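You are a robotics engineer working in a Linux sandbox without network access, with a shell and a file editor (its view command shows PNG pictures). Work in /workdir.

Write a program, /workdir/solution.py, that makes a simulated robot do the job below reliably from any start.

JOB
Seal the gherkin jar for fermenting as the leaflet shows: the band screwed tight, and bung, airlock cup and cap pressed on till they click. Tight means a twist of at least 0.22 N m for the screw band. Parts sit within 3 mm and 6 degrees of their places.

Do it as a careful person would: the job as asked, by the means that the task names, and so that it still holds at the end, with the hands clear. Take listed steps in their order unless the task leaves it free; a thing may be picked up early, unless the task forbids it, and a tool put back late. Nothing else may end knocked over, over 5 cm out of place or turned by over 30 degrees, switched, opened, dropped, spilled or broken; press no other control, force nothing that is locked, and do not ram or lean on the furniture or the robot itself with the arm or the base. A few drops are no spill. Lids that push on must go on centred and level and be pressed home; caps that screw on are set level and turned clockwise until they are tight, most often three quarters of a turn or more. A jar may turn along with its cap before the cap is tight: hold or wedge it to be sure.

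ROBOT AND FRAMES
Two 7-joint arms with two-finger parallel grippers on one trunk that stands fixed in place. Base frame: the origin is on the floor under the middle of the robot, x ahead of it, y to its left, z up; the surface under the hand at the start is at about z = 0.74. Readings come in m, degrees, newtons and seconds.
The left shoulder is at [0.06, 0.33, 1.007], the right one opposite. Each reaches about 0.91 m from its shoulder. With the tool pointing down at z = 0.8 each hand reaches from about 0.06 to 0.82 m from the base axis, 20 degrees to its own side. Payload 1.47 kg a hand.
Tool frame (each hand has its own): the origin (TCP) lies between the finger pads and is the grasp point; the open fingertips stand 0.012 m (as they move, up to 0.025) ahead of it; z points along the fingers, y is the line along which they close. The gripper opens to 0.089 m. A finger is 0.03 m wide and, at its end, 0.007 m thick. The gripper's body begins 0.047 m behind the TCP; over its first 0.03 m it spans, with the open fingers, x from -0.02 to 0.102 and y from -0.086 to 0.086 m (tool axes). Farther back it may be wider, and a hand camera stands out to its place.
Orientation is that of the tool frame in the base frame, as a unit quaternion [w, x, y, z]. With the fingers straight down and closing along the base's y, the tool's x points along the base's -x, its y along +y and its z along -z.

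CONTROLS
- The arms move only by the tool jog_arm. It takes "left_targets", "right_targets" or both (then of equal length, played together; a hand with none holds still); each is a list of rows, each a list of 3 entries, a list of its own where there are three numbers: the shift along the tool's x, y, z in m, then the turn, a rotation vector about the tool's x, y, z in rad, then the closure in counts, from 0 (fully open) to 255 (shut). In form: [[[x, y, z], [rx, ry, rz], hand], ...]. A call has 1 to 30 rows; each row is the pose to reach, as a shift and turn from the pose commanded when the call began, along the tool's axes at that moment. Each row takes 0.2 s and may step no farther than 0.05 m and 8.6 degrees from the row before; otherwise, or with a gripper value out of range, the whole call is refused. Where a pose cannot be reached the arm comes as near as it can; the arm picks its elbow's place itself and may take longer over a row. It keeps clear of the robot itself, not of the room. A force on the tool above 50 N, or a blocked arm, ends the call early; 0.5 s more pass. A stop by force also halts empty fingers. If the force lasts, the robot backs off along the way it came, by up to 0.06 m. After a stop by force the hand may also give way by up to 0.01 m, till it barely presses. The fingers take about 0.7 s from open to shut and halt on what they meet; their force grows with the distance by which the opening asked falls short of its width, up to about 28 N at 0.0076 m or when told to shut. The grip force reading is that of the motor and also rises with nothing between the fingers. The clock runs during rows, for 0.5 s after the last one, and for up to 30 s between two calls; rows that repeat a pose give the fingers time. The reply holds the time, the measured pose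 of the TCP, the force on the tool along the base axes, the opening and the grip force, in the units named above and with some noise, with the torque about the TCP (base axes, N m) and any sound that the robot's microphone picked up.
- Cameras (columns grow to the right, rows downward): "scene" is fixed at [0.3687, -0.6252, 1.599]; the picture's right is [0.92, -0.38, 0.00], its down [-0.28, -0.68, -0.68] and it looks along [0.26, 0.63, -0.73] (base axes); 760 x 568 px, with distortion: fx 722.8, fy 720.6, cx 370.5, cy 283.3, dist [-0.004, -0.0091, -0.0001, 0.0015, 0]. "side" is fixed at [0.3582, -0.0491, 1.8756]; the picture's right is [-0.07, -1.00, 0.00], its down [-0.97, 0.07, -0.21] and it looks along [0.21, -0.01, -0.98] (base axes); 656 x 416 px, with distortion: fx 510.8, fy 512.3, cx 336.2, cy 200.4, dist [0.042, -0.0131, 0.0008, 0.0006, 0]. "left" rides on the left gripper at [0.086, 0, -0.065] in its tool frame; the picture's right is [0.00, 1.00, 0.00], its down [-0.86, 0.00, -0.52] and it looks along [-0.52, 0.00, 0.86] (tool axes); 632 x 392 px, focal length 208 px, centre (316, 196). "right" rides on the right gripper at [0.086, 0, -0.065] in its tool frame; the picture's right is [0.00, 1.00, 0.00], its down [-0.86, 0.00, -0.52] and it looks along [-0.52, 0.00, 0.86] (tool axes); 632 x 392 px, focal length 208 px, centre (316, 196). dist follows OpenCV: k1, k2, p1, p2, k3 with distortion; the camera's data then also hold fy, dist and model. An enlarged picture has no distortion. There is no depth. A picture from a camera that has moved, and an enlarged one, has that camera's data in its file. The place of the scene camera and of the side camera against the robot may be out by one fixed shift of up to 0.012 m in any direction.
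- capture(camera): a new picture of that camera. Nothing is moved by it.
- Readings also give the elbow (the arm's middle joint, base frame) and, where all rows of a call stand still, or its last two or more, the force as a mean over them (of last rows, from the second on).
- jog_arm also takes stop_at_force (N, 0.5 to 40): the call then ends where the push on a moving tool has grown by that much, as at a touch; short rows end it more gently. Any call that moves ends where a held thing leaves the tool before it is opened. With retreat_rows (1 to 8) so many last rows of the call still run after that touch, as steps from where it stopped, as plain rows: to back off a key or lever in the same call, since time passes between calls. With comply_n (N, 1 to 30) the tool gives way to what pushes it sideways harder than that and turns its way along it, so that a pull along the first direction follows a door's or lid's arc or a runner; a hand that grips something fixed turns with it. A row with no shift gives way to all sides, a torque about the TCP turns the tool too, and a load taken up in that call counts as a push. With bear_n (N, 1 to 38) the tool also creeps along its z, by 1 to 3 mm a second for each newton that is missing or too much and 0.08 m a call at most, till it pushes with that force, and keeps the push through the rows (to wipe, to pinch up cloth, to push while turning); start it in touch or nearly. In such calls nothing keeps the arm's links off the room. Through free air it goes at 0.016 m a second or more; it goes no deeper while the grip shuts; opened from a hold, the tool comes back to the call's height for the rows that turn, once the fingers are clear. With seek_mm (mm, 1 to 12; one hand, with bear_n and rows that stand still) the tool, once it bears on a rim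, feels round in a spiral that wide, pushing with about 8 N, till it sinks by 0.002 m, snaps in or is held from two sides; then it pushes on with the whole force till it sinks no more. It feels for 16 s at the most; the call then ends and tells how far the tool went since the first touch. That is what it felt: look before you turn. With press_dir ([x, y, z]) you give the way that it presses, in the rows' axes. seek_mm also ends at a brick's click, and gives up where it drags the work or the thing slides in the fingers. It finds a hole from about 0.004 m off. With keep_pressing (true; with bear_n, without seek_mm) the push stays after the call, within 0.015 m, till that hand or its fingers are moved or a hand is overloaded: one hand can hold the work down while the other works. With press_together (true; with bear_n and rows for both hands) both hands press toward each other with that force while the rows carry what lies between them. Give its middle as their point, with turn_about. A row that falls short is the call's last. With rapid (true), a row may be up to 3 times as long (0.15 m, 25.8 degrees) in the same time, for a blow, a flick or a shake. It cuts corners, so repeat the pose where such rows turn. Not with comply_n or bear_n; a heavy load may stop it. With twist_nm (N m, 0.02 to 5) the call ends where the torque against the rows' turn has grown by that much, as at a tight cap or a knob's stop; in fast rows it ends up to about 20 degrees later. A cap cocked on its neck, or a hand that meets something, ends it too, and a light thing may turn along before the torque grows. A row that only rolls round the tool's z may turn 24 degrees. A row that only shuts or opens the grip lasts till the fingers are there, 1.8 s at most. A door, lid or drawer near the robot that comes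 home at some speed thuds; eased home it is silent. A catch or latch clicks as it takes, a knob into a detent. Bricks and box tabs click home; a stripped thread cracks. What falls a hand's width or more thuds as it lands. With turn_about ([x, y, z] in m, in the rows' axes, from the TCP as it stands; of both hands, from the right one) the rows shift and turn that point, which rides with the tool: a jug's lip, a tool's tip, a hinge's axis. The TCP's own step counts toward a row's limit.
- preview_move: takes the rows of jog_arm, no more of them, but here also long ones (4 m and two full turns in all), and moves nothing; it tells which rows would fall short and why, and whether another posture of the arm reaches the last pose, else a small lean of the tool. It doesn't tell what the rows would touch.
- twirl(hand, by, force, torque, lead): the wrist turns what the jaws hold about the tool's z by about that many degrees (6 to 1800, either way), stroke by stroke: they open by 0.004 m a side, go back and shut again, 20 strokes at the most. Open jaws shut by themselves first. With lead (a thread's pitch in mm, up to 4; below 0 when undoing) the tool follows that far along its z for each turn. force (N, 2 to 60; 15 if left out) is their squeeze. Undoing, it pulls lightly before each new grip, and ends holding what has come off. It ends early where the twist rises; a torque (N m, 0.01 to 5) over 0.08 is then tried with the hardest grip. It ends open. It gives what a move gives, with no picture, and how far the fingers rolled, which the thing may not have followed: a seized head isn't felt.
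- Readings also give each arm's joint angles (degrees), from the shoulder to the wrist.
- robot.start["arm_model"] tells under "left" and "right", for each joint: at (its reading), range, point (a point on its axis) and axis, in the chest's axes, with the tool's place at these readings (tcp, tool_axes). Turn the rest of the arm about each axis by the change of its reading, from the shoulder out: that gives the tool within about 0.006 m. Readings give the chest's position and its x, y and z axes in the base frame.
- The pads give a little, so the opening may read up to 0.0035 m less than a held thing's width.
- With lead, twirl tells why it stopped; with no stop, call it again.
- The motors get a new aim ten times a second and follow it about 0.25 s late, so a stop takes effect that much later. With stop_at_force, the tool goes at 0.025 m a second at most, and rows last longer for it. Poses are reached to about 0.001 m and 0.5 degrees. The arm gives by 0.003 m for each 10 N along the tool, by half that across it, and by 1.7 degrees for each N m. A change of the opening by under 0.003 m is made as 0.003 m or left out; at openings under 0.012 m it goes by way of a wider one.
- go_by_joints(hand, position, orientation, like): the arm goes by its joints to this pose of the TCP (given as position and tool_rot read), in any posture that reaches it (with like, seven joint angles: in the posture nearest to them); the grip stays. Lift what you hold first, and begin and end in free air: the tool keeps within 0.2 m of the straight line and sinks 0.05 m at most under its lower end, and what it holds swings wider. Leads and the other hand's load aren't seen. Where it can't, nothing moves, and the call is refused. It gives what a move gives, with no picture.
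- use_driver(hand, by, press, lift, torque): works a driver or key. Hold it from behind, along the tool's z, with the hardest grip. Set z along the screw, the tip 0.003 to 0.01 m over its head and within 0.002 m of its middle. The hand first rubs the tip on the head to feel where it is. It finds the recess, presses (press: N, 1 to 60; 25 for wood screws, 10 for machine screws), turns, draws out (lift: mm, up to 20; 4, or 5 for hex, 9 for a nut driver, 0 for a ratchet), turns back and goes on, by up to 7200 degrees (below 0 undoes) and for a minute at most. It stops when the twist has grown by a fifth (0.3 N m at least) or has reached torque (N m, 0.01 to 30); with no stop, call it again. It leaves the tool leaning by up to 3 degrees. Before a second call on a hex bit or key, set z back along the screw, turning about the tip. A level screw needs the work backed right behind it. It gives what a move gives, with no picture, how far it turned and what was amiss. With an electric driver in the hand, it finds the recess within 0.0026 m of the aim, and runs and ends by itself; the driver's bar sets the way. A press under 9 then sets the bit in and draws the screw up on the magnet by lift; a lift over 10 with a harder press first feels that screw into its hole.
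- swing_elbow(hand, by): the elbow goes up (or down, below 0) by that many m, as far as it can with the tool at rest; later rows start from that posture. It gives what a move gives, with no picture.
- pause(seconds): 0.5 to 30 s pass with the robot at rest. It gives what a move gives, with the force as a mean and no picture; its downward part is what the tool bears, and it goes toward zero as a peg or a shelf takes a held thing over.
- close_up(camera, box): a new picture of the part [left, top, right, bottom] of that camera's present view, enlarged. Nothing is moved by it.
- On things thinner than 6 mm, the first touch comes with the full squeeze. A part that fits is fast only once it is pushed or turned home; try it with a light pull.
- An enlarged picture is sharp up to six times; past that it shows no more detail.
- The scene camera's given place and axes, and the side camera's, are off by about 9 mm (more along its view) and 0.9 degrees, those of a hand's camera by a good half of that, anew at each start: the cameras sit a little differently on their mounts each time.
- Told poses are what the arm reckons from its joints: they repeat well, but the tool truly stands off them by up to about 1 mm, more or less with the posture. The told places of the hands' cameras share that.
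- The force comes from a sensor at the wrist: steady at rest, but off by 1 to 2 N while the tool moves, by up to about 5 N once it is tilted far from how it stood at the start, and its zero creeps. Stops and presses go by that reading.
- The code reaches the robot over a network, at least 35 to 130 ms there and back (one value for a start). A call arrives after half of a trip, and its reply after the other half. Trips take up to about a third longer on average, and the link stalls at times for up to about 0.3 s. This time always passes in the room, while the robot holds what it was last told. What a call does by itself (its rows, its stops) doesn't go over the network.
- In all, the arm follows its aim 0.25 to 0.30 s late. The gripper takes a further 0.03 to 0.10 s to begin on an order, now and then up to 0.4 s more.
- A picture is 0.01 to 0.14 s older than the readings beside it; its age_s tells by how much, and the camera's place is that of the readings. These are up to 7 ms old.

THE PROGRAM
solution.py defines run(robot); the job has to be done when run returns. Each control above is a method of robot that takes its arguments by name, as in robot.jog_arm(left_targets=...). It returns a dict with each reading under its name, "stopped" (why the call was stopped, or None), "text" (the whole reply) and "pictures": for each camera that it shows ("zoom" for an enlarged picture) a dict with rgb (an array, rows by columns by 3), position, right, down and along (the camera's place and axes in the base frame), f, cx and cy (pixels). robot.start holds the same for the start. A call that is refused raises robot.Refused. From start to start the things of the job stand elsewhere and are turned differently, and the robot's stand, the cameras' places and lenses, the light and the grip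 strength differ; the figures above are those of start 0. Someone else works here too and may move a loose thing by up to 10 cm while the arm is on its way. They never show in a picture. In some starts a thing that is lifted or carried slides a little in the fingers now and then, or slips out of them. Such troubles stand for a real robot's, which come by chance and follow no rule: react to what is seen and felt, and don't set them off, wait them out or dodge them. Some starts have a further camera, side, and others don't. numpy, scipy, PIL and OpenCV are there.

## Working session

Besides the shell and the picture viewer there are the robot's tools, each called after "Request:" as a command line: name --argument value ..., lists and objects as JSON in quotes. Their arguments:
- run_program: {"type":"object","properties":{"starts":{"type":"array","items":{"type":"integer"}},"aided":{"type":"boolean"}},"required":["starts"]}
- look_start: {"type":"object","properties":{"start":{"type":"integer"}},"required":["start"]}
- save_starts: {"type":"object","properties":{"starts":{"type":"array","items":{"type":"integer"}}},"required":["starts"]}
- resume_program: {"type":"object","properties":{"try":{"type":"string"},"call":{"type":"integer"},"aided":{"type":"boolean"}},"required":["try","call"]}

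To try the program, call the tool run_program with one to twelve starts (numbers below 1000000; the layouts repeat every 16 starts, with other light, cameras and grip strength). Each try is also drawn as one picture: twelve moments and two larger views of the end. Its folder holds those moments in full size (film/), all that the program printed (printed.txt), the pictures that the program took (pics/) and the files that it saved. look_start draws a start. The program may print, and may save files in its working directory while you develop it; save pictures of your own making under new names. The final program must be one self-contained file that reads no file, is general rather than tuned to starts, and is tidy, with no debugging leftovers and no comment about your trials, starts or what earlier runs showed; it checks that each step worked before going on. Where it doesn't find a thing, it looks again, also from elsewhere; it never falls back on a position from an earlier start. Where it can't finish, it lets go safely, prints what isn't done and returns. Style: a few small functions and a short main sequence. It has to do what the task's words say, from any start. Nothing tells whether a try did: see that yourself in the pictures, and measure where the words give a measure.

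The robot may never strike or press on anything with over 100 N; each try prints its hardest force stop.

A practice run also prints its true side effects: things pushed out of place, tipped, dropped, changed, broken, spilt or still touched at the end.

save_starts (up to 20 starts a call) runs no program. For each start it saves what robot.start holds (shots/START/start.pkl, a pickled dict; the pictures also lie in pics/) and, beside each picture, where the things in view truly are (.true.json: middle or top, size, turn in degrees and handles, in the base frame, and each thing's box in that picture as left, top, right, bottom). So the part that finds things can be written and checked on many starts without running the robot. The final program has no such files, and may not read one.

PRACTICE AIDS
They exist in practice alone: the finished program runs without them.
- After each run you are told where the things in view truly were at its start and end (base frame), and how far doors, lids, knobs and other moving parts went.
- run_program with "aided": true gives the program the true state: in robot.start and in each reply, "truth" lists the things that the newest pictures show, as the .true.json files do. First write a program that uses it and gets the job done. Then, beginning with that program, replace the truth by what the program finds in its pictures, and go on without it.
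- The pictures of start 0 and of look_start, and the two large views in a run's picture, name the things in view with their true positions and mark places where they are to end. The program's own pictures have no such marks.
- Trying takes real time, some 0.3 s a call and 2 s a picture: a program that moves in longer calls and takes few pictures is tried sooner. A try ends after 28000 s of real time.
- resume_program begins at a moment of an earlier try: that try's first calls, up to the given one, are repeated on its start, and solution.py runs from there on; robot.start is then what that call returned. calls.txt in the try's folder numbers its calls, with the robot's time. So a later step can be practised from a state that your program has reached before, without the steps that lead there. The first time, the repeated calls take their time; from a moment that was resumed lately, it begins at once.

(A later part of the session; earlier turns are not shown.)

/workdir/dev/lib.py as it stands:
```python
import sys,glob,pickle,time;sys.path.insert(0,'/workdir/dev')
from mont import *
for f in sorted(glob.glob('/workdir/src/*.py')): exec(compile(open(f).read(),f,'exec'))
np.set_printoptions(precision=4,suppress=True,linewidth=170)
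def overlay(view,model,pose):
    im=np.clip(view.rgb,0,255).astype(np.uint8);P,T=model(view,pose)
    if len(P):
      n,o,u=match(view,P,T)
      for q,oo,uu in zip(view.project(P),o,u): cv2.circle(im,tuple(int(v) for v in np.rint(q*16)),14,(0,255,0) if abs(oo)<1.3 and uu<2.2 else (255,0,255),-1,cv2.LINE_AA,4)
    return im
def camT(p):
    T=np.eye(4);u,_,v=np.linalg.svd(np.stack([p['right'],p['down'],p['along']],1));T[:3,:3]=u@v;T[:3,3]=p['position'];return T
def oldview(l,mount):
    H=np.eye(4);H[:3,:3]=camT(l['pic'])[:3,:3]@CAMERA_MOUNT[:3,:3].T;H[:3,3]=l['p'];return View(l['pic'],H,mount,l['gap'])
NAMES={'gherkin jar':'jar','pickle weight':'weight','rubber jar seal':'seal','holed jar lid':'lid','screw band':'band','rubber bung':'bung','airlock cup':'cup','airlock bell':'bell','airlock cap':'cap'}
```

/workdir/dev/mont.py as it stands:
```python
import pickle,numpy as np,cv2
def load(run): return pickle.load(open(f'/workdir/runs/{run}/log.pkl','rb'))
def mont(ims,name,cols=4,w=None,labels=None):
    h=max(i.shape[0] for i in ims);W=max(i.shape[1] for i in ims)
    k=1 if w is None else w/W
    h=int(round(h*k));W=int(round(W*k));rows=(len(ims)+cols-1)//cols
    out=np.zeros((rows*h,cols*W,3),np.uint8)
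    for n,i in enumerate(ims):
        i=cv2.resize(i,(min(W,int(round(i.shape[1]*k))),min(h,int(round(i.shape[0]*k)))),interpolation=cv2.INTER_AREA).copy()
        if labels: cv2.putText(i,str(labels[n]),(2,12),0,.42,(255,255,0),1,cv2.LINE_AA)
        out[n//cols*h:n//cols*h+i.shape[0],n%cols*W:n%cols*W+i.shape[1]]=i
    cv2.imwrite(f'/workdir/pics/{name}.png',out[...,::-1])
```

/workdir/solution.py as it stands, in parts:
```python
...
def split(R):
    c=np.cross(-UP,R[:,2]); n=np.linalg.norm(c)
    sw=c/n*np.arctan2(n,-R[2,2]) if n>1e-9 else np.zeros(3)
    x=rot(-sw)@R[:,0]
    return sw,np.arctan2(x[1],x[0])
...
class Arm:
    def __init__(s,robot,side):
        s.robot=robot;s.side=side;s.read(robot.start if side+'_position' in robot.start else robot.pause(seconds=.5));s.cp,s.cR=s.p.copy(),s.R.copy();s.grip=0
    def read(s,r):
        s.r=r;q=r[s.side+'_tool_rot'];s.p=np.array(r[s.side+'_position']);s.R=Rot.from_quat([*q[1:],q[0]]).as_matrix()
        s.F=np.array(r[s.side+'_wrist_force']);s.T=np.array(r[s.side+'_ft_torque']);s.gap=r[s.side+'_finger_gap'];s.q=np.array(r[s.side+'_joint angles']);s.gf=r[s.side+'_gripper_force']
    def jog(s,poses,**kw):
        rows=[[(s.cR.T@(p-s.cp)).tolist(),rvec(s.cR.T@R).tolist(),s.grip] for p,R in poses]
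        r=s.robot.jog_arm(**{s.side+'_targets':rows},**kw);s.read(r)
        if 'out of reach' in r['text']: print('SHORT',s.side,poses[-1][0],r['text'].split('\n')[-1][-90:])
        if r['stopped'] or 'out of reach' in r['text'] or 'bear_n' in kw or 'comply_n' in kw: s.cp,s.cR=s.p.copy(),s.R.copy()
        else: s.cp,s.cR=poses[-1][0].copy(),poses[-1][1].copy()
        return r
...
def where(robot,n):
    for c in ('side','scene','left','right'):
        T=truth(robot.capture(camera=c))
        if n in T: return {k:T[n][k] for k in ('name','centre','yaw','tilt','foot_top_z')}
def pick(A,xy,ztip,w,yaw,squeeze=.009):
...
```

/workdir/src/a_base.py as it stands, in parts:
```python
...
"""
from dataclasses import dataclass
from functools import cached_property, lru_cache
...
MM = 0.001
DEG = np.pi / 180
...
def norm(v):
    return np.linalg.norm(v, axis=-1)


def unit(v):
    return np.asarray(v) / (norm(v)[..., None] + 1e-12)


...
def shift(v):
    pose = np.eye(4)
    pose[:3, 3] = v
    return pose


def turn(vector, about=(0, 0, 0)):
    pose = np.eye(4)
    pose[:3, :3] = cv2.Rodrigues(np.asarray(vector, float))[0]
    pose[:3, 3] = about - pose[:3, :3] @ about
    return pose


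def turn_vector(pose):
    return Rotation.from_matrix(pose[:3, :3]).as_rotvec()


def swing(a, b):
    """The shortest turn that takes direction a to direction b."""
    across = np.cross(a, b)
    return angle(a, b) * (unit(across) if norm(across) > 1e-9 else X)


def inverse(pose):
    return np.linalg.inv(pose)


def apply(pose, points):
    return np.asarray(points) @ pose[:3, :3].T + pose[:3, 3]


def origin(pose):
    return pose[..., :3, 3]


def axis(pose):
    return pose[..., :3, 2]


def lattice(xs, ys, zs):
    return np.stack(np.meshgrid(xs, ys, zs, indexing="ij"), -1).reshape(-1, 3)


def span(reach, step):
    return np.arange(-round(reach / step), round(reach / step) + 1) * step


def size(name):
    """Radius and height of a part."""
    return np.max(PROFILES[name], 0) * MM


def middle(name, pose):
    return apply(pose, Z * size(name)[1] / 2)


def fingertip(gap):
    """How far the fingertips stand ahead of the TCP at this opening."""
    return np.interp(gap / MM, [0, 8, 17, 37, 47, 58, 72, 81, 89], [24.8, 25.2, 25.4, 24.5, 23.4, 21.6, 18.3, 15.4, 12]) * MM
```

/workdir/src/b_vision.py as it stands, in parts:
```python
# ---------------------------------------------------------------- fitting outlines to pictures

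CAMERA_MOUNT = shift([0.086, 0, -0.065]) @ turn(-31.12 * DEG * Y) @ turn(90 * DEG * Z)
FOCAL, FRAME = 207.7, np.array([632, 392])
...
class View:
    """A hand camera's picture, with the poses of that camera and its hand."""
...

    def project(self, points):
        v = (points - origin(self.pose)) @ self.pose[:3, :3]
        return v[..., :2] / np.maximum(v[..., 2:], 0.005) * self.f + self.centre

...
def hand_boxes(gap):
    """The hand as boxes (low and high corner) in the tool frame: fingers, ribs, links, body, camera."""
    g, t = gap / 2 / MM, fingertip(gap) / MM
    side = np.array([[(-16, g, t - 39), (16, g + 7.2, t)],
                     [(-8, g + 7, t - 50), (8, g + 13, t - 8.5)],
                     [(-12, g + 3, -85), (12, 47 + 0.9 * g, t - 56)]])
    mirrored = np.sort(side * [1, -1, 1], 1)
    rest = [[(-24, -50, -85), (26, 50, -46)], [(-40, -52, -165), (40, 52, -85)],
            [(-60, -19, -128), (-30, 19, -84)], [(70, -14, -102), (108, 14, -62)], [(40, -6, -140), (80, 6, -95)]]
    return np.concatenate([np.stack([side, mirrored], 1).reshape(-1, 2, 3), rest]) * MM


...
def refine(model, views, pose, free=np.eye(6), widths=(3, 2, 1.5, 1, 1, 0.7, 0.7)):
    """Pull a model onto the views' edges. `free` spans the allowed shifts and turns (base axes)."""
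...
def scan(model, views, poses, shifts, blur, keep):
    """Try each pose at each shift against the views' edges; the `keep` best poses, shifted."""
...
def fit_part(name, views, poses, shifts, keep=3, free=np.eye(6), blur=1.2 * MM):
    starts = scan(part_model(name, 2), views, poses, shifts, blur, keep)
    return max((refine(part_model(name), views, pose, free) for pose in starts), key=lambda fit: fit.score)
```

```bash
cd /workdir && cat > src/c_arm.py <<'E'
# ---------------------------------------------------------------- moving an arm

DOWN = turn(np.pi * X)
ELBOW_UP = [0, -25, 0, 125, 0, 80, 0]

# Edges of a finger that its hand's camera sees: both ends in mm (y from the pad, z from the tip), points.
FINGER_EDGES = [((-11, 0.2, -1.3), (9, 0.2, -1.24), 10), ((-14.9, 0.2, -33), (-14.88, 0.2, -6), 14),
                ((15.9, 7.1, -11), (15.9, 7.1, -5), 4), ((14.2, 3, -0.67), (14.2, 6, -0.67), 4),
                ((8, 14.03, -28), (8, 13.85, -15), 6)]


class Trouble(Exception):
    """A step went wrong; the message says how."""


class Arm:
    def __init__(self, robot, side):
        self.robot, self.side = robot, side
        self.sign = 1 if side == "left" else -1
        self.shoulder = np.array([0.06, 0.33 * self.sign, 1.007])
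        self.rest = shift([0.36, 0.33 * self.sign, 1.08]) @ DOWN
        self.mount, self.closure = CAMERA_MOUNT, 0
        self.read(robot.pause(seconds=0.5))

    def read(self, reply):
        position, rotation, self.force, self.torque, self.gap = (
            np.array(reply[f"{self.side}_{key}"]) for key in ("position", "tool_rot", "wrist_force", "ft_torque", "finger_gap"))
        self.pose = shift(position) @ turn(Rotation.from_quat(np.roll(rotation, -1)).as_rotvec())
        self.text, self.stopped = reply["text"], reply["stopped"]

    def jog(self, poses, **options):
        """Play poses as rows, reckoned from where the hand now stands."""
        steps = [inverse(self.pose) @ pose for pose in poses]
        rows = [[origin(step).tolist(), turn_vector(step).tolist(), self.closure] for step in steps]
        self.read(self.robot.jog_arm(**{f"{self.side}_targets": rows}, **options))

    def lean_and_twist(self, pose):
        """The tool's lean from straight down, and its twist from where the last joint reads zero."""
        lean, out = swing(-Z, axis(pose)), origin(pose) - self.shoulder
        ahead = turn(-lean)[:3, :3] @ pose[:3, 0]
        bearing = np.arctan2(out[1], out[0])
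        return lean, (np.arctan2(ahead[1], ahead[0]) - bearing + np.pi) % (2 * np.pi) - np.pi, bearing

    def path(self, start, end, step=0.04):
        """Poses from one to the other, turning the way round that the wrist allows."""
        ends = []
        for pose in (start, end):
            lean, twist, bearing = self.lean_and_twist(pose)
            ends.append(np.r_[origin(pose), lean, twist + bearing])
        change = ends[1] - ends[0]
        count = int(max(norm(change[:3]) / step, (norm(change[3:6]) + abs(change[6])) / 0.145)) + 1
        return [shift(v[:3]) @ turn(v[3:6]) @ turn(v[6] * Z) @ DOWN for v in np.linspace(*ends, count + 1)[1:]]

    def move(self, *targets, step=0.04):
        """Go through free air by way of these poses."""
        poses = [pose for start, end in zip((self.pose, *targets), targets) for pose in self.path(start, end, step)]
        for first in range(0, len(poses), 30):
            self.jog(poses[first:first + 30])
            if self.stopped or "out of reach" in self.text:
                raise Trouble(f"the {self.side} arm fell short ({self.stopped or 'out of reach'})")

    def settle(self, target):
        """Go to a pose and take out what error is left."""
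        for _ in range(4):
            self.move(target, step=0.02)
            if norm(origin(self.pose) - origin(target)) < 0.25 * MM:
                return

    def touch(self, target, force=3, step=3 * MM):
        """Creep toward a pose; tells whether something was met on the way."""
        self.jog(self.path(self.pose, target, max(step, norm(origin(target) - origin(self.pose)) / 29)), stop_at_force=force)
        return self.stopped is not None

    def grip(self, gap):
        self.closure = int(np.clip(round((89.8 - gap / MM) / 0.355), 0, 255))
        self.jog([self.pose] * 2)

    def home(self):
        orientation = np.roll(Rotation.from_matrix(self.rest[:3, :3]).as_quat(), 1)
        self.read(self.robot.go_by_joints(hand=self.side, position=origin(self.rest).tolist(),
                                          orientation=orientation.tolist(), like=ELBOW_UP))

    def picture(self, box=None):
        if box is None:
            picture = self.robot.capture(camera=self.side)["pictures"][self.side]
        else:
            picture = self.robot.close_up(camera=self.side, box=[float(edge) for edge in box])["pictures"]["zoom"]
        camera = Rotation.from_matrix(np.c_[picture["right"], picture["down"], picture["along"]])
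        hand = shift(origin(self.pose)) @ turn(camera.as_rotvec()) @ turn(-turn_vector(CAMERA_MOUNT))
        return View(picture, hand, self.mount, float(self.gap))

    def look(self, point, radius):
        """An enlarged view of the ball of that radius about the point."""
        x, y, depth = apply(inverse(self.pose @ self.mount), point)
        half = FRAME / 2 * np.clip(2 * FOCAL * radius * norm([x, y, depth]) / depth ** 2 / FRAME[1], 1 / 5, 1)
        centre = np.clip(FRAME / 2 + FOCAL * np.array([x, y]) / depth, half, FRAME - half)
        return self.picture([*(centre - half), *(centre + half)])

    def calibrate(self):
        """Find how the hand's camera sits on its mount, from its view of the fingers against the table."""
        for place in ([0.37, 0.3, 1.05], [0.35, 0.4, 1.0], [0.4, 0.2, 1.05]):
            self.move(shift(np.multiply(place, [1, self.sign, 1])) @ DOWN @ turn(48 * DEG * Y))
            views = []
            for gap in (17, 37, 58, 90):
                self.grip(gap * MM)
                views.append(self.picture([180, 190, 452, 359]).from_hand())
            start, = scan(finger_model, views, [np.eye(4)], lattice(*[span(17 * MM, MM)] * 3), MM, 1)
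            fit = refine(finger_model, views, start, widths=(6, 6, 4, 4, 3, 2, 1.5, 1, 1, 1))
            if fit.share > 0.75:
                self.mount = inverse(fit.pose) @ self.mount
                return
        raise Trouble(f"the {self.side} camera doesn't show the fingers")


def finger_model(view, pose):
    points, tangents = [], []
    for (first, last, count), mirror in product(FINGER_EDGES, ([1, 1, 1], [1, -1, 1])):
        points.extend((np.linspace(first, last, count) * MM + [0, view.gap / 2, fingertip(view.gap)]) * mirror)
        tangents.extend([unit(np.subtract(last, first)) * mirror] * count)
    return apply(pose, points), tangents @ pose[:3, :3].T


E
python - <<'E'
s=open('/workdir/src/b_vision.py').read()
s=s.replace('''    def project(self, points):
''','''    def from_hand(self):
        """The same view, with the tool frame in place of the base frame."""
        view = copy(self)
        view.hand, view.pose = np.eye(4), inverse(self.hand) @ self.pose
        return view

    def project(self, points):
''').replace("(8, g + 13, t - 8.5)","(8, g + 14, t - 11)")
open('/workdir/src/b_vision.py','w').write(s+'\n\n')
s=open('/workdir/src/a_base.py').read()
s=s.replace("from dataclasses","from copy import copy\nfrom dataclasses")
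open('/workdir/src/a_base.py','w').write(s.rstrip()+'\n\n\n')
E
cat > dev/dbg.py <<'E'

# ---- development only
import pickle,time,traceback
np.set_printoptions(precision=4,suppress=True,linewidth=170)
LOG=[];TAG=['']
NAMES={'gherkin jar':'jar','pickle weight':'weight','rubber jar seal':'seal','holed jar lid':'lid','screw band':'band','rubber bung':'bung','airlock cup':'cup','airlock bell':'bell','airlock cap':'cap'}
_pic=Arm.picture;_read=Arm.read
def _picture(s,box=None):
    v=_pic(s,box);v.n=len(LOG);LOG.append(dict(tag=TAG[0],side=s.side,pic=dict(rgb=v.rgb.astype(np.uint8),f=v.f,cx=v.centre[0],cy=v.centre[1]),hand=v.hand,mount=s.mount,gap=v.gap));return v
def _rd(s,r): _read(s,r);s.reply=r
Arm.picture=_picture;Arm.read=_rd
def say(s,tag=''):
    print(f"{s.reply['t']:.0f}",tag,s.side[0],(origin(s.pose)*1e3).round(1),'F',s.force.round(1),'T',s.torque.round(3),'gap',s.gap,s.reply[s.side+'_gripper_force'],[l.split('; the commanded')[0].replace('the force on the tool changed by as much as was asked','touch') for l in s.text.split('\n') if not l.startswith(('left_','right_','chest','t:')) and 'joints allow' not in l])
def truth(robot):
    T={}
    for c in ('side','scene'):
        try: t=robot.capture(camera=c).get('truth') or []
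        except robot.Refused: continue
        T.update({NAMES[x['name']]:x for x in t if x['name'] in NAMES})
    return T
def tsay(robot,*names):
    T=truth(robot);print('   TRUE',[(n,T[n]['centre'],T[n]['yaw'],T[n]['tilt']) for n in names if n in T])
_run=run
def run(robot):
    try: _run(robot)
    except Exception: traceback.print_exc()
    finally: pickle.dump(LOG,open('log.pkl','wb'))
E
cat > dev/x0.py <<'E'
SL=np.eye(6)[:3]
def up(h): return shift(Z*h)
def stereo(A,name,guess,hand,reach=.005):
    V=[]
    for s in (-1,1):
        A.move(hand@shift([0,s*.055,0]));V.append(A.look(middle(name,guess) if name!='jar' else apply(guess,Z*.135),np.hypot(*size(name)*[1,.5])+.012 if name!='jar' else .05))
    f=fit_part(name,V,[guess],lattice(*[span(reach,.001)]*3),1,SL);print('  see',name,(origin(f.pose)*1e3).round(1),round(f.share,2));return f.pose
def tpose(robot,n):
    t=truth(robot)[n];return shift([*t['centre'][:2],t['foot_top_z'][0]])
def inhand(A,name,hold):
    v=A.look(middle(name,A.pose@hold),np.hypot(*size(name)*[1,.5])+.012).from_hand()
    free=np.eye(6)[[0,2,4]] if name!='seal' else np.eye(6)
    f=fit_part(name,[v],[turn(a*Y,[0,0,.02])@hold for a in span(8*DEG,4*DEG)],lattice(span(.004,.001),[0] if name!='seal' else span(.003,.001),span(.004,.001)),2,free)
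    print('  inhand',name,((origin(f.pose)-origin(hold))*1e3).round(1),(swing(axis(hold),axis(f.pose))/DEG).round(1),round(f.share,2));return f.pose
def high(p,z=1.04):
    p=p.copy();p[2,3]=z;return p
def vpick(robot,A,name,ztip,w,sq,yaw,dy=0,op=.016):
    TAG[0]=name;P=tpose(robot,name);g=turn(yaw*DEG*Z)@shift(Z*(ztip+fingertip(w)))@DOWN@shift(Y*dy)
    A.grip(w+op);A.move(high(P@g,1.0));P=stereo(A,name,P,up(.05)@P@g);A.settle(up(size(name)[1]-ztip+.005)@P@g);A.touch(P@g);say(A,'down');A.grip(w-sq);say(A,'gripped')
    A.move(up(.04)@A.pose,step=.008);say(A,'lifted');A.move(high(A.pose,1.0));return inhand(A,name,inverse(g))
def vplace(robot,A,name,hold,below,dz,yaw,clear):
    TAG[0]=name+'_place';B=tpose(robot,below)
    def goal(hold):
        R=turn(yaw*DEG*Z)@DOWN;R=turn(swing(axis(R@hold),Z))@R
        return shift(origin(B)+Z*dz-origin(R@hold))@R
    A.move(high(goal(hold),max(1.0,goal(hold)[2,3]+clear+.02)));B=stereo(A,below,B,up(clear+.03)@shift(-.02*X)@goal(hold));A.move(up(clear+.01)@goal(hold));hold=inhand(A,name,hold);A.settle(up(clear)@goal(hold));say(A,'hover');print('  goal',origin(goal(hold))*1e3);return goal(hold)
def leave(A,gap):
    A.grip(gap);say(A,'opened');A.move(up(.03)@A.pose,step=.01);A.move(shift([-.1,0,.02])@A.pose);A.move(A.rest);A.home()
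E
cat > dev/x1.py <<'E'
def run(robot):
    L,R=Arm(robot,'left'),Arm(robot,'right')
    R.home();L.home()
    for A in (L,R): A.calibrate();A.home();print(A.side,repr(A.mount.round(6).tolist()))
    h=vpick(robot,R,'weight',.015,.014,.009,30);g=vplace(robot,R,'weight',h,'jar',.124,30,.030);R.touch(up(-.003)@g);say(R,'set');leave(R,.0175);tsay(robot,'jar','weight')
    h=vpick(robot,L,'seal',.005,.016,.008,-30,.017,.010);g=vplace(robot,L,'seal',h,'jar',.143,-30,.011)
E
mk(){ cat src/a_base.py src/b_vision.py src/c_arm.py dev/x0.py dev/$1.py dev/dbg.py > solution.py; }; mk x1; python -c "
import json
for s in range(16):
    T={}
    for c in ('scene','side'): T.update({t['name']:t for t in json.load(open(f'shots/{s}/pics/000_{c}.true.json'))['things']})
    import math
    print(s,' '.join(f\"{n.split()[-1]}({t['centre'][0]:.2f},{t['centre'][1]:.2f};{min(math.hypot(t['centre'][0]-.06,t['centre'][1]-y) for y in (.33,-.33)):.2f}{'/'+str(t['tilt']) if t['tilt'] else ''})\" for n,t in T.items() if 'leaf' not in n))
"
```

```text
0 jar(0.66,0.03;0.67) weight(0.60,0.21;0.55) seal(0.53,0.16;0.50) lid(0.71,0.22;0.66) bell(0.72,-0.15;0.68) band(0.69,0.41;0.63) bung(0.56,-0.06;0.56) cup(0.74,0.10;0.72/90) cap(0.51,0.09;0.51/28) board(0.65,0.12;0.63)
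1 jar(0.65,-0.10;0.63) weight(0.46,-0.14;0.44) seal(0.44,0.12;0.43) lid(0.67,0.04;0.67) bell(0.72,-0.29;0.66) band(0.60,0.24;0.54) bung(0.53,0.02;0.56) cup(0.59,0.08;0.59/90) cap(0.54,-0.34;0.48)
2 jar(0.69,0.15;0.66) weight(0.49,0.07;0.51) seal(0.48,0.34;0.42/28) lid(0.60,0.28;0.54) bell(0.69,-0.21;0.64) band(0.71,0.31;0.65) bung(0.54,-0.18;0.50) cup(0.70,-0.10;0.68/90) cap(0.47,-0.07;0.48/37)
3 jar(0.77,0.05;0.76/16) weight(0.45,0.01;0.50) seal(0.45,0.22;0.40) lid(0.59,0.06;0.60) bell(0.62,-0.33;0.56) band(0.68,0.27;0.62) bung(0.51,-0.01;0.55) cup(0.62,-0.21;0.57/90) cap(0.56,-0.22;0.51) board(0.61,0.00;0.64)
4 jar(0.64,0.05;0.64) weight(0.45,-0.10;0.46) seal(0.47,0.23;0.43/23) lid(0.74,0.20;0.69) bell(0.73,-0.21;0.68) band(0.73,0.30;0.67) bung(0.49,0.09;0.49) cup(0.73,0.03;0.74/90) cap(0.57,-0.11;0.56) board(0.62,0.07;0.62)
5 jar(0.63,-0.08;0.62) weight(0.50,-0.09;0.50) seal(0.51,0.05;0.53) lid(0.67,0.05;0.67) bell(0.71,-0.32;0.65) band(0.64,0.21;0.59) bung(0.49,-0.25;0.44) cup(0.61,-0.19;0.57/90) cap(0.53,-0.41;0.48) board(0.60,-0.08;0.60)
6 jar(0.67,0.04;0.68) weight(0.50,0.23;0.45) seal(0.60,0.30;0.54) lid(0.75,0.14;0.72) bell(0.75,-0.16;0.71) band(0.77,0.38;0.71) bung(0.50,-0.08;0.51) cup(0.77,-0.02;0.77/90) cap(0.50,0.11;0.49)
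7 jar(0.65,0.06;0.65) weight(0.58,-0.16;0.54) seal(0.57,0.16;0.54) lid(0.76,-0.00;0.78) bell(0.72,-0.24;0.67) band(0.69,0.38;0.63/17) bung(0.52,0.04;0.54) cup(0.76,-0.18;0.72/90) cap(0.62,-0.25;0.57/33) board(0.66,0.06;0.66)
8 jar(0.76,0.27;0.70) weight(0.52,0.40;0.46/47) seal(0.52,0.02;0.55/33) lid(0.77,0.15;0.74) bell(0.70,-0.17;0.66) band(0.71,0.41;0.65/23) bung(0.63,0.00;0.66) cup(0.77,0.08;0.76/90) cap(0.53,-0.14;0.51) board(0.66,0.10;0.64)
9 jar(0.68,-0.02;0.70) weight(0.51,0.27;0.46/33) seal(0.49,0.17;0.46) lid(0.80,-0.03;0.80/31) bell(0.74,-0.30;0.68) band(0.79,0.21;0.74/25) bung(0.53,-0.37;0.48/180) cup(0.67,0.15;0.63/90) cap(0.50,-0.25;0.45)
10 jar(0.69,-0.21;0.64) weight(0.67,0.13;0.64) seal(0.56,0.04;0.58/28) lid(0.75,0.17;0.71) bell(0.78,-0.32;0.72) band(0.79,0.28;0.73/21) bung(0.60,-0.12;0.58) cup(0.86,0.08;0.84/93) cap(0.59,-0.25;0.54)
11 jar(0.64,0.03;0.66) weight(0.56,-0.13;0.53) seal(0.58,0.28;0.53) lid(0.70,0.12;0.67) bell(0.76,-0.32;0.70/90) band(0.76,0.33;0.70/27) bung(0.55,-0.00;0.59) cup(0.74,0.02;0.75/90) cap(0.61,-0.21;0.57)
12 jar(0.69,-0.13;0.66) weight(0.53,-0.26;0.48) seal(0.58,-0.15;0.55) lid(0.69,0.11;0.67) bell(0.77,-0.45;0.72/90) band(0.81,0.15;0.77) bung(0.55,0.00;0.59) cup(0.74,-0.28;0.68/90) cap(0.64,-0.31;0.58)
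13 jar(0.62,0.05;0.63) weight(0.44,0.20;0.40) seal(0.52,0.05;0.54) lid(0.62,-0.06;0.62) bell(0.69,-0.21;0.64) band(0.68,0.30;0.62) bung(0.45,-0.13;0.44) cup(0.73,0.02;0.74/90) cap(0.55,-0.20;0.50)
14 jar(0.66,-0.00;0.68) weight(0.55,0.04;0.57) seal(0.59,0.26;0.54) lid(0.64,0.16;0.60) bell(0.70,-0.29;0.64) band(0.76,0.24;0.70) bung(0.60,-0.14;0.57) cup(0.75,-0.15;0.72/90) cap(0.52,-0.26;0.46) board(0.64,-0.03;0.65)
15 jar(0.70,0.05;0.70) weight(0.51,0.26;0.45) seal(0.54,0.00;0.58) lid(0.70,0.20;0.65) bell(0.60,-0.24;0.55) band(0.68,0.30;0.62) bung(0.44,0.02;0.49) cup(0.59,-0.17;0.55/90) cap(0.45,-0.05;0.48) board(0.61,0.02;0.63)
```

Request:
run_program --starts '[5]' --aided true

```text
start 5: the program ran to its end; ended at 40 s after 34 calls; force stops 1, the hardest at 56 N; side effects: none; picture: runs/011_start5/film.png
truly, at the start (base frame, m): gherkin jar middle [0.632, -0.08, 0.829], turned 38.0 degrees; pickle weight middle [0.5, -0.087, 0.765], turned 16.0 degrees; rubber jar seal middle [0.509, 0.051, 0.759], turned 80.0 degrees; holed jar lid middle [0.673, 0.054, 0.764], turned -111.0 degrees; airlock bell middle [0.713, -0.317, 0.777], turned 164.0 degrees; screw band middle [0.641, 0.209, 0.763], turned -113.0 degrees; rubber bung middle [0.492, -0.253, 0.764], turned -12.0 degrees; airlock cup middle [0.611, -0.189, 0.771], turned 21.0 degrees; airlock cap middle [0.534, -0.408, 0.747], turned -18.0 degrees; pickling board middle [0.604, -0.078, 0.755], turned -88.0 degrees
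truly, at the end (base frame, m): gherkin jar middle [0.628, -0.085, 0.832], turned 40.0 degrees; pickle weight middle [0.5, -0.087, 0.765], turned 16.0 degrees; rubber jar seal middle [0.509, 0.051, 0.759], turned 80.0 degrees; holed jar lid middle [0.673, 0.054, 0.764], turned -111.0 degrees; airlock bell middle [0.713, -0.317, 0.777], turned 164.0 degrees; screw band middle [0.641, 0.209, 0.763], turned -113.0 degrees; rubber bung middle [0.492, -0.253, 0.764], turned -12.0 degrees; airlock cup middle [0.613, -0.192, 0.771], turned -67.0 degrees; airlock cap middle [0.534, -0.408, 0.747], turned -18.0 degrees; pickling board middle [0.604, -0.078, 0.755], turned -88.0 degrees; fermenting jar leaflet middle [0.873, -0.343, 0.873], turned -86.0 degrees
left [[-0.002285, -0.849009, -0.528374, 0.087363], [0.999996, -0.001206, -0.002387, -0.002552], [0.001389, -0.528377, 0.849009, -0.075788], [0.0, 0.0, 0.0, 1.0]]
right [[-0.005531, -0.85492, -0.518731, 0.093125], [0.999984, -0.005473, -0.001642, 0.006826], [-0.001435, -0.518731, 0.854936, -0.071684], [0.0, 0.0, 0.0, 1.0]]
  see weight [499.6 -87.6 754. ] 0.78
Traceback (most recent call last):
  File "solution.py", line 500, in run
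    try: _run(robot)
         ~~~~^^^^^^^
  File "solution.py", line 474, in run
    h=vpick(robot,R,'weight',.015,.014,.009,30);g=vplace(robot,R,'weight',h,'jar',.124,30,.030);R.touch(up(-.003)@g);say(R,'set');leave(R,.0175);tsay(robot,'jar','weight')
  File "solution.py", line 460, in vpick
    A.grip(w+op);A.move(high(P@g,1.0));P=stereo(A,name,P,up(.05)@P@g);A.settle(up(size(name)[1]-ztip+.005)@P@g);A.touch(P@g);say(A,'down');A.grip(w-sq);say(A,'gripped')
                                                                      ~~~~~~~~^^^^^^^^^^^^^^^^^^^^^^^^^^^^^^^^^
  File "solution.py", line 384, in settle
    self.move(target, step=0.02)
    ~~~~~~~~~^^^^^^^^^^^^^^^^^^^
  File "solution.py", line 379, in move
    raise Trouble(f"the {self.side} arm fell short ({self.stopped or 'out of reach'})")
<run_path>.Trouble: the right arm fell short (stopped in row 2 (right hand): the force on the tool passed its limit at 56 N (the readings are from after the stop); the commanded pose is now the measured one)
```

```bash
cd /workdir && cat > mk.sh <<'E'
#!/bin/bash
cd /workdir; cat src/a_base.py src/b_vision.py src/c_arm.py dev/x0.py dev/$1.py dev/dbg.py > solution.py
E
chmod +x mk.sh; cat > dev/x1.py <<'E'
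def run(robot):
    L,R=Arm(robot,'left'),Arm(robot,'right')
    R.home();L.home()
    for A in (L,R): A.calibrate();A.home()
    h=vpick(robot,R,'weight',.015,.014,.009,-80);g=vplace(robot,R,'weight',h,'jar',.124,30,.030);R.touch(up(-.003)@g);say(R,'set');leave(R,.0175);tsay(robot,'jar','weight')
    h=vpick(robot,L,'seal',.005,.016,.008,50,.017,.010);g=vplace(robot,L,'seal',h,'jar',.143,-30,.011);L.touch(up(-.003)@g);say(L,'set');L.look(origin(g)-Z*.025,.04);leave(L,.021);tsay(robot,'jar','weight','seal')
    h=vpick(robot,L,'lid',.0115,.024,.009,30);g=vplace(robot,L,'lid',h,'seal',.004,-30,.010);L.touch(up(-.003)@g);say(L,'set');L.look(origin(g)-Z*.025,.04);L.touch(up(-.006)@g,10);say(L,'set');leave(L,.034);tsay(robot,'jar','seal','lid')
    h=vpick(robot,L,'band',.004,.06,.009,0);g=vplace(robot,L,'band',h,'lid',-.007,-30,.020);L.touch(up(-.003)@g);say(L,'set');L.look(origin(g)-Z*.025,.04);tsay(robot,'jar','band')
E
./mk.sh x1
```

```text
(no output)
```

Request:
run_program --starts '[5]' --aided true

```text
start 5: the program ran to its end; ended at 177 s after 173 calls; force stops 0; side effects: pickle band is still touched; picture: runs/012_start5/film.png
truly, at the start (base frame, m): gherkin jar middle [0.632, -0.08, 0.829], turned 38.0 degrees; pickle weight middle [0.5, -0.087, 0.765], turned 16.0 degrees; rubber jar seal middle [0.509, 0.051, 0.759], turned 80.0 degrees; holed jar lid middle [0.673, 0.054, 0.764], turned -111.0 degrees; airlock bell middle [0.713, -0.317, 0.777], turned 164.0 degrees; screw band middle [0.641, 0.209, 0.763], turned -113.0 degrees; rubber bung middle [0.492, -0.253, 0.764], turned -12.0 degrees; airlock cup middle [0.611, -0.189, 0.771], turned 21.0 degrees; airlock cap middle [0.534, -0.408, 0.747], turned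 -18.0 degrees; pickling board middle [0.604, -0.078, 0.755], turned -88.0 degrees
truly, at the end (base frame, m): gherkin jar middle [0.642, -0.077, 0.829], turned 37.0 degrees; pickle weight middle [0.642, -0.077, 0.889], turned 127.0 degrees; rubber jar seal middle [0.588, 0.069, 0.759], turned 79.0 degrees; holed jar lid middle [0.588, 0.07, 0.768], turned -171.0 degrees; airlock bell middle [0.713, -0.317, 0.777], turned 164.0 degrees; screw band middle [0.589, 0.069, 0.763], turned -143.0 degrees; rubber bung middle [0.492, -0.253, 0.764], turned -12.0 degrees; airlock cup middle [0.61, -0.186, 0.771], turned 113.0 degrees; airlock cap middle [0.534, -0.408, 0.747], turned -18.0 degrees; pickling board middle [0.604, -0.078, 0.755], turned -88.0 degrees
16.3  36.3 829. ] F [ 0.2  0.2 -0.3] T [-0.02  0.02  0.  ] gap 0.0092 0.0 []
  inhand seal [-2.2  3.  -3.8] [ -1.9 -10.1  -0. ] 0.11
  see jar [642.7 -76.8 755.3] 0.67
  inhand seal [5.4 2.2 3.9] [-0.7  6.7 -0.4] 0.2
96 hover l [631.9 -85.5 939.2] F [ 0.3 -0.3  0. ] T [0.04 0.04 0.01] gap 0.0092 0.0 []
  goal [631.6995 -85.768  927.9495]
97 set l [631.7 -86.1 930.8] F [ 0.1 -0.3 -0.3] T [0.04 0.02 0.01] gap 0.0092 0.1 ['stopped in row 5 (left hand): touch']
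98 opened l [631.8 -86.1 930.7] F [ 0.  -0.1 -0.3] T [0. 0. 0.] gap 0.0213 0.1 []
   TRUE [('jar', [0.642, -0.077, 0.829], 37.0, 0), ('weight', [0.642, -0.077, 0.889], 127.0, 0), ('seal', [0.588, 0.069, 0.759], 79.0, 0)]
  see lid [674.   54.2 755.2] 0.76
120 down l [674.2  54.1 791.5] F [0.3 0.  0. ] T [0.   0.04 0.01] gap 0.0405 0.0 []
122 gripped l [674.1  54.1 791.4] F [0.3 0.  0.1] T [0.   0.04 0.01] gap 0.0235 27.7 []
124 lifted l [674.2  54.  831.3] F [ 0.3  0.1 -0.6] T [-0.01  0.04  0.  ] gap 0.0235 27.2 []
  inhand lid [-0.6  0.   0.1] [0.  0.3 0. ] 0.81
  see seal [588.6  69.2 755.2] 0.88
  inhand lid [ 0.1  0.  -0.1] [-0. -0. -0.] 0.7
134 hover l [589.1  68.9 805.9] F [ 0.3  0.1 -0.1] T [-0.02  0.04  0.  ] gap 0.0235 27.2 []
  goal [589.1634  68.8458 795.857 ]
135 set l [589.6  68.5 799.2] F [ 0.3  0.2 -0.3] T [-0.04  0.05  0.01] gap 0.0235 28.1 ['stopped in row 4 (left hand): touch']
137 set l [589.3  69.4 795. ] F [-0.1  0.1  0.2] T [0.02 0.04 0.  ] gap 0.0235 27.9 ['stopped in row 4 (left hand): touch']
138 opened l [589.2  69.4 795. ] F [ 0.1 -0.1 -0.4] T [0.01 0.01 0.  ] gap 0.0335 0.1 []
   TRUE [('jar', [0.642, -0.077, 0.829], 37.0, 0), ('seal', [0.588, 0.069, 0.759], 79.0, 0), ('lid', [0.588, 0.069, 0.768], -171.0, 0)]
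  see band [641.3 209.1 754.9] 0.86
158 down l [641.2 208.9 779.8] F [ 0.2  0.  -0.1] T [0.   0.02 0.01] gap 0.0753 0.1 []
160 gripped l [641.3 209.4 780. ] F [ 0.3  0.1 -0.2] T [0.   0.02 0.  ] gap 0.0597 27.6 []
162 lifted l [641.  209.2 820. ] F [ 0.2  0.  -0.5] T [0.   0.04 0.  ] gap 0.0597 28.1 []
  inhand band [-0.2  0.   0. ] [ 0.  -0.2 -0. ] 0.81
  see lid [588.7  69.2 758.8] 0.79
  inhand band [0. 0. 0.] [-0.   0.1  0. ] 0.81
174 hover l [589.7  69.2 798. ] F [ 0.2 -0.3 -0.5] T [0.04 0.04 0.01] gap 0.0597 26.9 []
  goal [588.8636  69.0856 776.9751]
177 set l [589.4  69.3 780.2] F [0.3 0.1 0. ] T [0.01 0.04 0.01] gap 0.0597 27.9 ['stopped in row 9 (left hand): touch']
   TRUE [('jar', [0.642, -0.077, 0.829], 37.0, 0), ('band', [0.589, 0.069, 0.763], -143.0, 0)]
```

```bash
cd /workdir && head -22 runs/012_start5/printed.txt; sed -n '40,75p' runs/012_start5/calls.txt | cut -c1-150
```

```text
  see weight [499.3 -87.1 753.3] 0.74
41 down r [499.5 -87.  794.3] F [0.3 0.2 0.4] T [-0.02  0.04  0.  ] gap 0.0308 0.0 []
43 gripped r [499.4 -87.  794.2] F [ 0.1 -0.2  0.2] T [0.01 0.04 0.  ] gap 0.014 20.0 []
44 lifted r [499.1 -87.5 834.7] F [ 0.1  0.  -0.4] T [0.01 0.01 0.  ] gap 0.014 19.9 []
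  inhand weight [0.2 0.  0.2] [ 0.  -0.1 -0. ] 0.66
  see jar [641.6 -77.1 753.4] 0.75
  inhand weight [ 0.1  0.  -0. ] [-0.   0.2  0. ] 0.72
56 hover r [641.1 -76.9 947.5] F [ 0.2  0.1 -0.1] T [-0.01  0.02 -0.01] gap 0.014 19.8 []
  goal [641.3354 -77.2459 917.9172]
60 set r [641.4 -77.1 917.8] F [0.2 0.1 0.7] T [-0.02  0.03  0.  ] gap 0.014 20.1 ['stopped in row 11 (right hand): touch']
61 opened r [641.4 -77.3 918.7] F [ 0.2 -0.1  1.6] T [-0.04 -0.05 -0.04] gap 0.0173 0.0 []
   TRUE [('jar', [0.642, -0.077, 0.829], 37.0, 0), ('weight', [0.642, -0.077, 0.889], 127.0, 0)]
  see seal [503.7  46.9 758.8] 0.06
81 down l [516.5  36.1 788.9] F [-0.1 -0.2 -0.2] T [ 0.02 -0.03  0.01] gap 0.0257 0.0 []
82 gripped l [516.5  36.1 788.9] F [-0.1 -0.1  0. ] T [ 0.01 -0.02  0.01] gap 0.0092 0.1 []
84 lifted l [516.3  36.3 829. ] F [ 0.2  0.2 -0.3] T [-0.02  0.02  0.  ] gap 0.0092 0.0 []
  inhand seal [-2.2  3.  -3.8] [ -1.9 -10.1  -0. ] 0.11
  see jar [642.7 -76.8 755.3] 0.67
  inhand seal [5.4 2.2 3.9] [-0.7  6.7 -0.4] 0.2
96 hover l [631.9 -85.5 939.2] F [ 0.3 -0.3  0. ] T [0.04 0.04 0.01] gap 0.0092 0.0 []
  goal [631.6995 -85.768  927.9495]
97 set l [631.7 -86.1 930.8] F [ 0.1 -0.3 -0.3] T [0.04 0.02 0.01] gap 0.0092 0.1 ['stopped in row 5 (left hand): touch']
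40 46.0 s jog_arm
41 46.0 s close_up
42 46.2 s capture
43 46.2 s capture
44 49.6 s jog_arm
45 50.6 s jog_arm
46 50.6 s close_up
47 51.8 s jog_arm
48 51.9 s close_up
49 53.1 s jog_arm
50 53.2 s close_up
51 54.2 s jog_arm
52 55.0 s jog_arm
53 55.7 s jog_arm
54 56.5 s jog_arm
55 59.5 s jog_arm
56 60.7 s jog_arm
57 62.1 s jog_arm
58 63.4 s jog_arm
59 65.9 s jog_arm
60 67.2 s go_by_joints
61 67.3 s capture
62 67.3 s capture
63 67.4 s capture
64 67.4 s capture
65 68.8 s jog_arm
66 72.0 s jog_arm
67 74.3 s jog_arm
68 74.4 s close_up
69 75.5 s jog_arm
70 75.6 s close_up
71 77.2 s jog_arm
72 77.9 s jog_arm
73 78.7 s jog_arm
74 79.5 s jog_arm
75 80.8 s jog_arm
```

View /workdir/runs/012_start5/film.png

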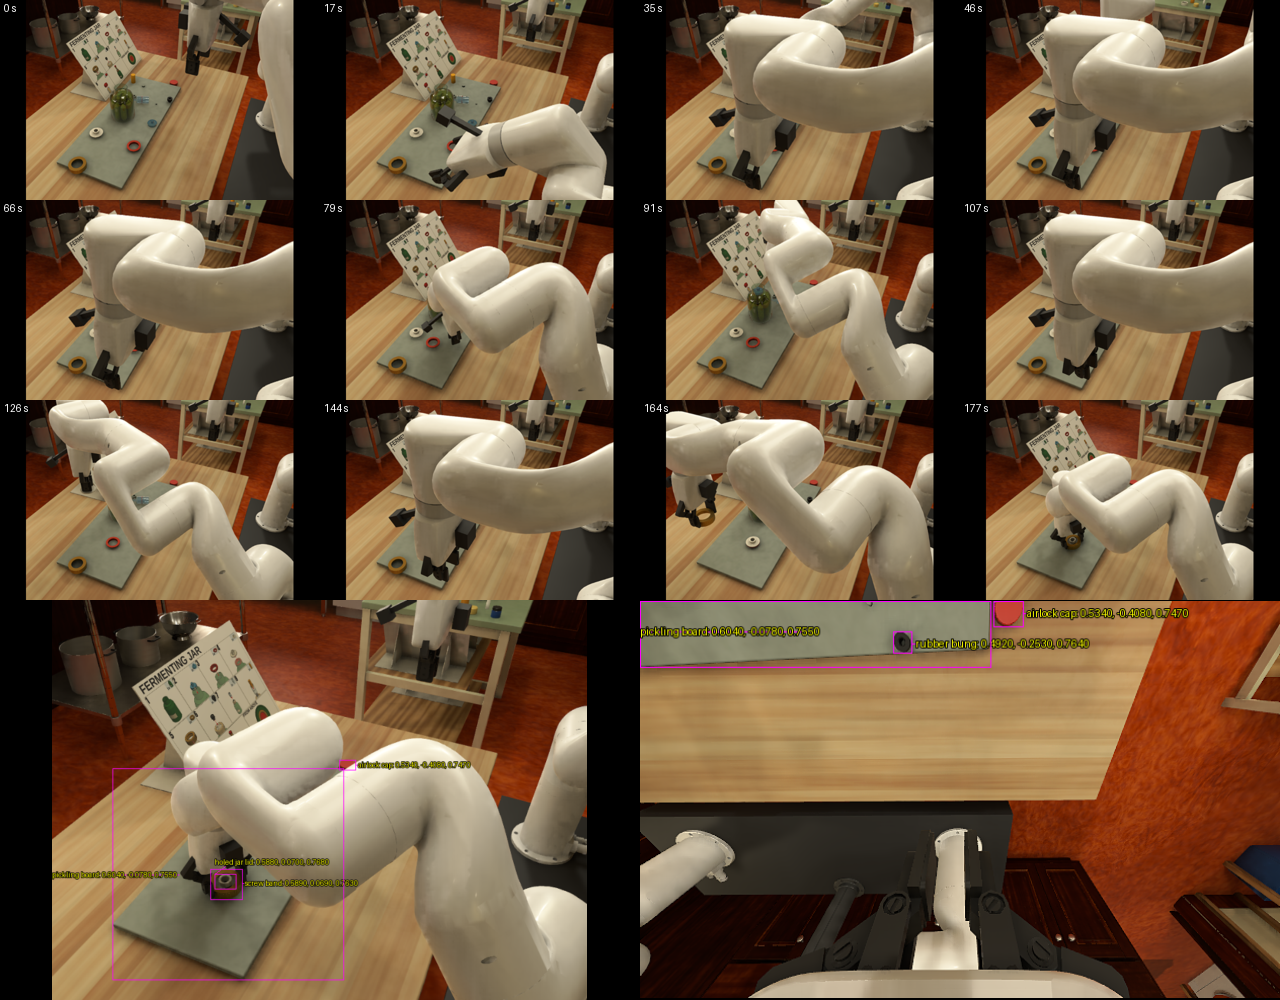

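```bash
cd /workdir && python - <<'E'
s=open('dev/x0.py').read()
s=s.replace("A.move(high(P@g,1.0));P=stereo(A,name,P,up(.05)@P@g)","A.move(high(P@g,1.0));A.move(high(P@g,.86));P=tpose(robot,name);A.move(high(A.pose,.95),high(P@g,.95));P=stereo(A,name,P,up(.09)@P@g)")
s+='''
def arms(robot):
    L,R=Arm(robot,'left'),Arm(robot,'right')
    L.mount=np.array([[-0.002285, -0.849009, -0.528374, 0.087363], [0.999996, -0.001206, -0.002387, -0.002552], [0.001389, -0.528377, 0.849009, -0.075788], [0.0, 0.0, 0.0, 1.0]])
    R.mount=np.array([[-0.005531, -0.85492, -0.518731, 0.093125], [0.999984, -0.005473, -0.001642, 0.006826], [-0.001435, -0.518731, 0.854936, -0.071684], [0.0, 0.0, 0.0, 1.0]])
    return L,R
'''
open('dev/x0.py','w').write(s)
E
cat > dev/x1.py <<'E'
def run(robot):
    L,R=arms(robot)
    h=vpick(robot,L,'seal',.005,.016,.008,50,.017,.010);g=vplace(robot,L,'seal',h,'jar',.143,-30,.011);L.touch(up(-.003)@g);say(L,'set');L.look(origin(g)-Z*.025,.04);leave(L,.021);tsay(robot,'jar','weight','seal')
    h=vpick(robot,L,'lid',.0115,.024,.009,30);g=vplace(robot,L,'lid',h,'seal',.004,-30,.010);L.touch(up(-.003)@g);say(L,'set');L.look(origin(g)-Z*.025,.04);L.touch(up(-.006)@g,10);say(L,'set');leave(L,.034);tsay(robot,'jar','seal','lid')
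    h=vpick(robot,L,'band',.004,.06,.009,0);g=vplace(robot,L,'band',h,'lid',-.007,-30,.020);L.touch(up(-.003)@g);say(L,'set');L.look(origin(g)-Z*.025,.04);L.touch(up(-.006)@g,8);say(L,'set');tsay(robot,'jar','band')
E
./mk.sh x1
```

```text
(no output)
```

Request:
resume_program --try "runs/012_start5" --call 60 --aided true

```text
start 5: the program ran to its end; ended at 97 s after 33 calls; force stops 0; side effects: none; picture: runs/013_start5/film.png
truly, at the start (base frame, m): gherkin jar middle [0.632, -0.08, 0.829], turned 38.0 degrees; pickle weight middle [0.5, -0.087, 0.765], turned 16.0 degrees; rubber jar seal middle [0.509, 0.051, 0.759], turned 80.0 degrees; holed jar lid middle [0.673, 0.054, 0.764], turned -111.0 degrees; airlock bell middle [0.713, -0.317, 0.777], turned 164.0 degrees; screw band middle [0.641, 0.209, 0.763], turned -113.0 degrees; rubber bung middle [0.492, -0.253, 0.764], turned -12.0 degrees; airlock cup middle [0.611, -0.189, 0.771], turned 21.0 degrees; airlock cap middle [0.534, -0.408, 0.747], turned -18.0 degrees; pickling board middle [0.604, -0.078, 0.755], turned -88.0 degrees
truly, at the end (base frame, m): gherkin jar middle [0.642, -0.077, 0.829], turned 37.0 degrees; pickle weight middle [0.642, -0.077, 0.889], turned 127.0 degrees; rubber jar seal middle [0.588, 0.069, 0.759], turned 79.0 degrees; holed jar lid middle [0.673, 0.054, 0.764], turned -111.0 degrees; airlock bell middle [0.713, -0.317, 0.777], turned 164.0 degrees; screw band middle [0.641, 0.209, 0.763], turned -113.0 degrees; rubber bung middle [0.492, -0.253, 0.764], turned -12.0 degrees; airlock cup middle [0.61, -0.186, 0.771], turned 113.0 degrees; airlock cap middle [0.534, -0.408, 0.747], turned -18.0 degrees; pickling board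 middle [0.604, -0.078, 0.755], turned -88.0 degrees; fermenting jar leaflet middle [0.873, -0.343, 0.873], turned -86.0 degrees
  see seal [509.9  50.7 754.5] 0.83
84 down l [523.1  39.1 785. ] F [ 0.1  0.1 -0.1] T [-0.02  0.01  0.01] gap 0.0257 0.0 []
85 gripped l [523.1  39.2 785.1] F [-0.1  0.  -0.1] T [ 0.   -0.01  0.01] gap 0.0092 0.0 []
87 lifted l [522.7  38.7 824.7] F [-0.1  0.  -0.1] T [ 0.   -0.01  0.  ] gap 0.0092 0.0 []
  inhand seal [-4.   3.5 -0.3] [-0.1 -7.5 -0. ] 0.1
  see jar [642.5 -76.8 754.4] 0.65
  inhand seal [5.6 0.2 4.6] [-0.9  7.7 -0.1] 0.14
Traceback (most recent call last):
  File "solution.py", line 505, in run
    try: _run(robot)
         ~~~~^^^^^^^
  File "solution.py", line 478, in run
    h=vpick(robot,L,'seal',.005,.016,.008,50,.017,.010);g=vplace(robot,L,'seal',h,'jar',.143,-30,.011);L.touch(up(-.003)@g);say(L,'set');L.look(origin(g)-Z*.025,.04);leave(L,.021);tsay(robot,'jar','weight','seal')
                                                          ~~~~~~^^^^^^^^^^^^^^^^^^^^^^^^^^^^^^^^^^^^^^
  File "solution.py", line 467, in vplace
    A.move(high(goal(hold),max(1.0,goal(hold)[2,3]+clear+.02)));B=stereo(A,below,B,up(clear+.03)@shift(-.02*X)@goal(hold));A.move(up(clear+.01)@goal(hold));hold=inhand(A,name,hold);A.settle(up(clear)@goal(hold));say(A,'hover');print('  goal',origin(goal(hold))*1e3);return goal(hold)
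                                                                                                                                                                                     ~~~~~~~~^^^^^^^^^^^^^^^^^^^^^^
  File "solution.py", line 384, in settle
    self.move(target, step=0.02)
    ~~~~~~~~~^^^^^^^^^^^^^^^^^^^
  File "solution.py", line 379, in move
    raise Trouble(f"the {self.side} arm fell short ({self.stopped or 'out of reach'})")
<run_path>.Trouble: the left arm fell short (out of reach)
```

```bash
cd /workdir && cat runs/013*/printed.txt | head -24; tail -3 runs/013*/calls.txt; cat >> dev/lib.py <<'E'
def lv(l): return View(l['pic'],l['hand'],l['mount'],l['gap'])
E
cd dev; python -c "
from lib import *
L=load(glob.glob('/workdir/runs/013*')[0].split('/')[-1]);mont([l['pic']['rgb'][:,100:532] for l in L],'m',8,220,[l['tag'] for l in L])"
```

```text
  see seal [509.9  50.7 754.5] 0.83
84 down l [523.1  39.1 785. ] F [ 0.1  0.1 -0.1] T [-0.02  0.01  0.01] gap 0.0257 0.0 []
85 gripped l [523.1  39.2 785.1] F [-0.1  0.  -0.1] T [ 0.   -0.01  0.01] gap 0.0092 0.0 []
87 lifted l [522.7  38.7 824.7] F [-0.1  0.  -0.1] T [ 0.   -0.01  0.  ] gap 0.0092 0.0 []
  inhand seal [-4.   3.5 -0.3] [-0.1 -7.5 -0. ] 0.1
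  see jar [642.5 -76.8 754.4] 0.65
  inhand seal [5.6 0.2 4.6] [-0.9  7.7 -0.1] 0.14
Traceback (most recent call last):
  File "solution.py", line 505, in run
    try: _run(robot)
         ~~~~^^^^^^^
  File "solution.py", line 478, in run
    h=vpick(robot,L,'seal',.005,.016,.008,50,.017,.010);g=vplace(robot,L,'seal',h,'jar',.143,-30,.011);L.touch(up(-.003)@g);say(L,'set');L.look(origin(g)-Z*.025,.04);leave(L,.021);tsay(robot,'jar','weight','seal')
                                                          ~~~~~~^^^^^^^^^^^^^^^^^^^^^^^^^^^^^^^^^^^^^^
  File "solution.py", line 467, in vplace
    A.move(high(goal(hold),max(1.0,goal(hold)[2,3]+clear+.02)));B=stereo(A,below,B,up(clear+.03)@shift(-.02*X)@goal(hold));A.move(up(clear+.01)@goal(hold));hold=inhand(A,name,hold);A.settle(up(clear)@goal(hold));say(A,'hover');print('  goal',origin(goal(hold))*1e3);return goal(hold)
                                                                                                                                                                                     ~~~~~~~~^^^^^^^^^^^^^^^^^^^^^^
  File "solution.py", line 384, in settle
    self.move(target, step=0.02)
    ~~~~~~~~~^^^^^^^^^^^^^^^^^^^
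  File "solution.py", line 379, in move
    raise Trouble(f"the {self.side} arm fell short ({self.stopped or 'out of reach'})")
<run_path>.Trouble: the left arm fell short (out of reach)
91 95.3 s jog_arm
92 95.3 s close_up
93 96.5 s jog_arm
```

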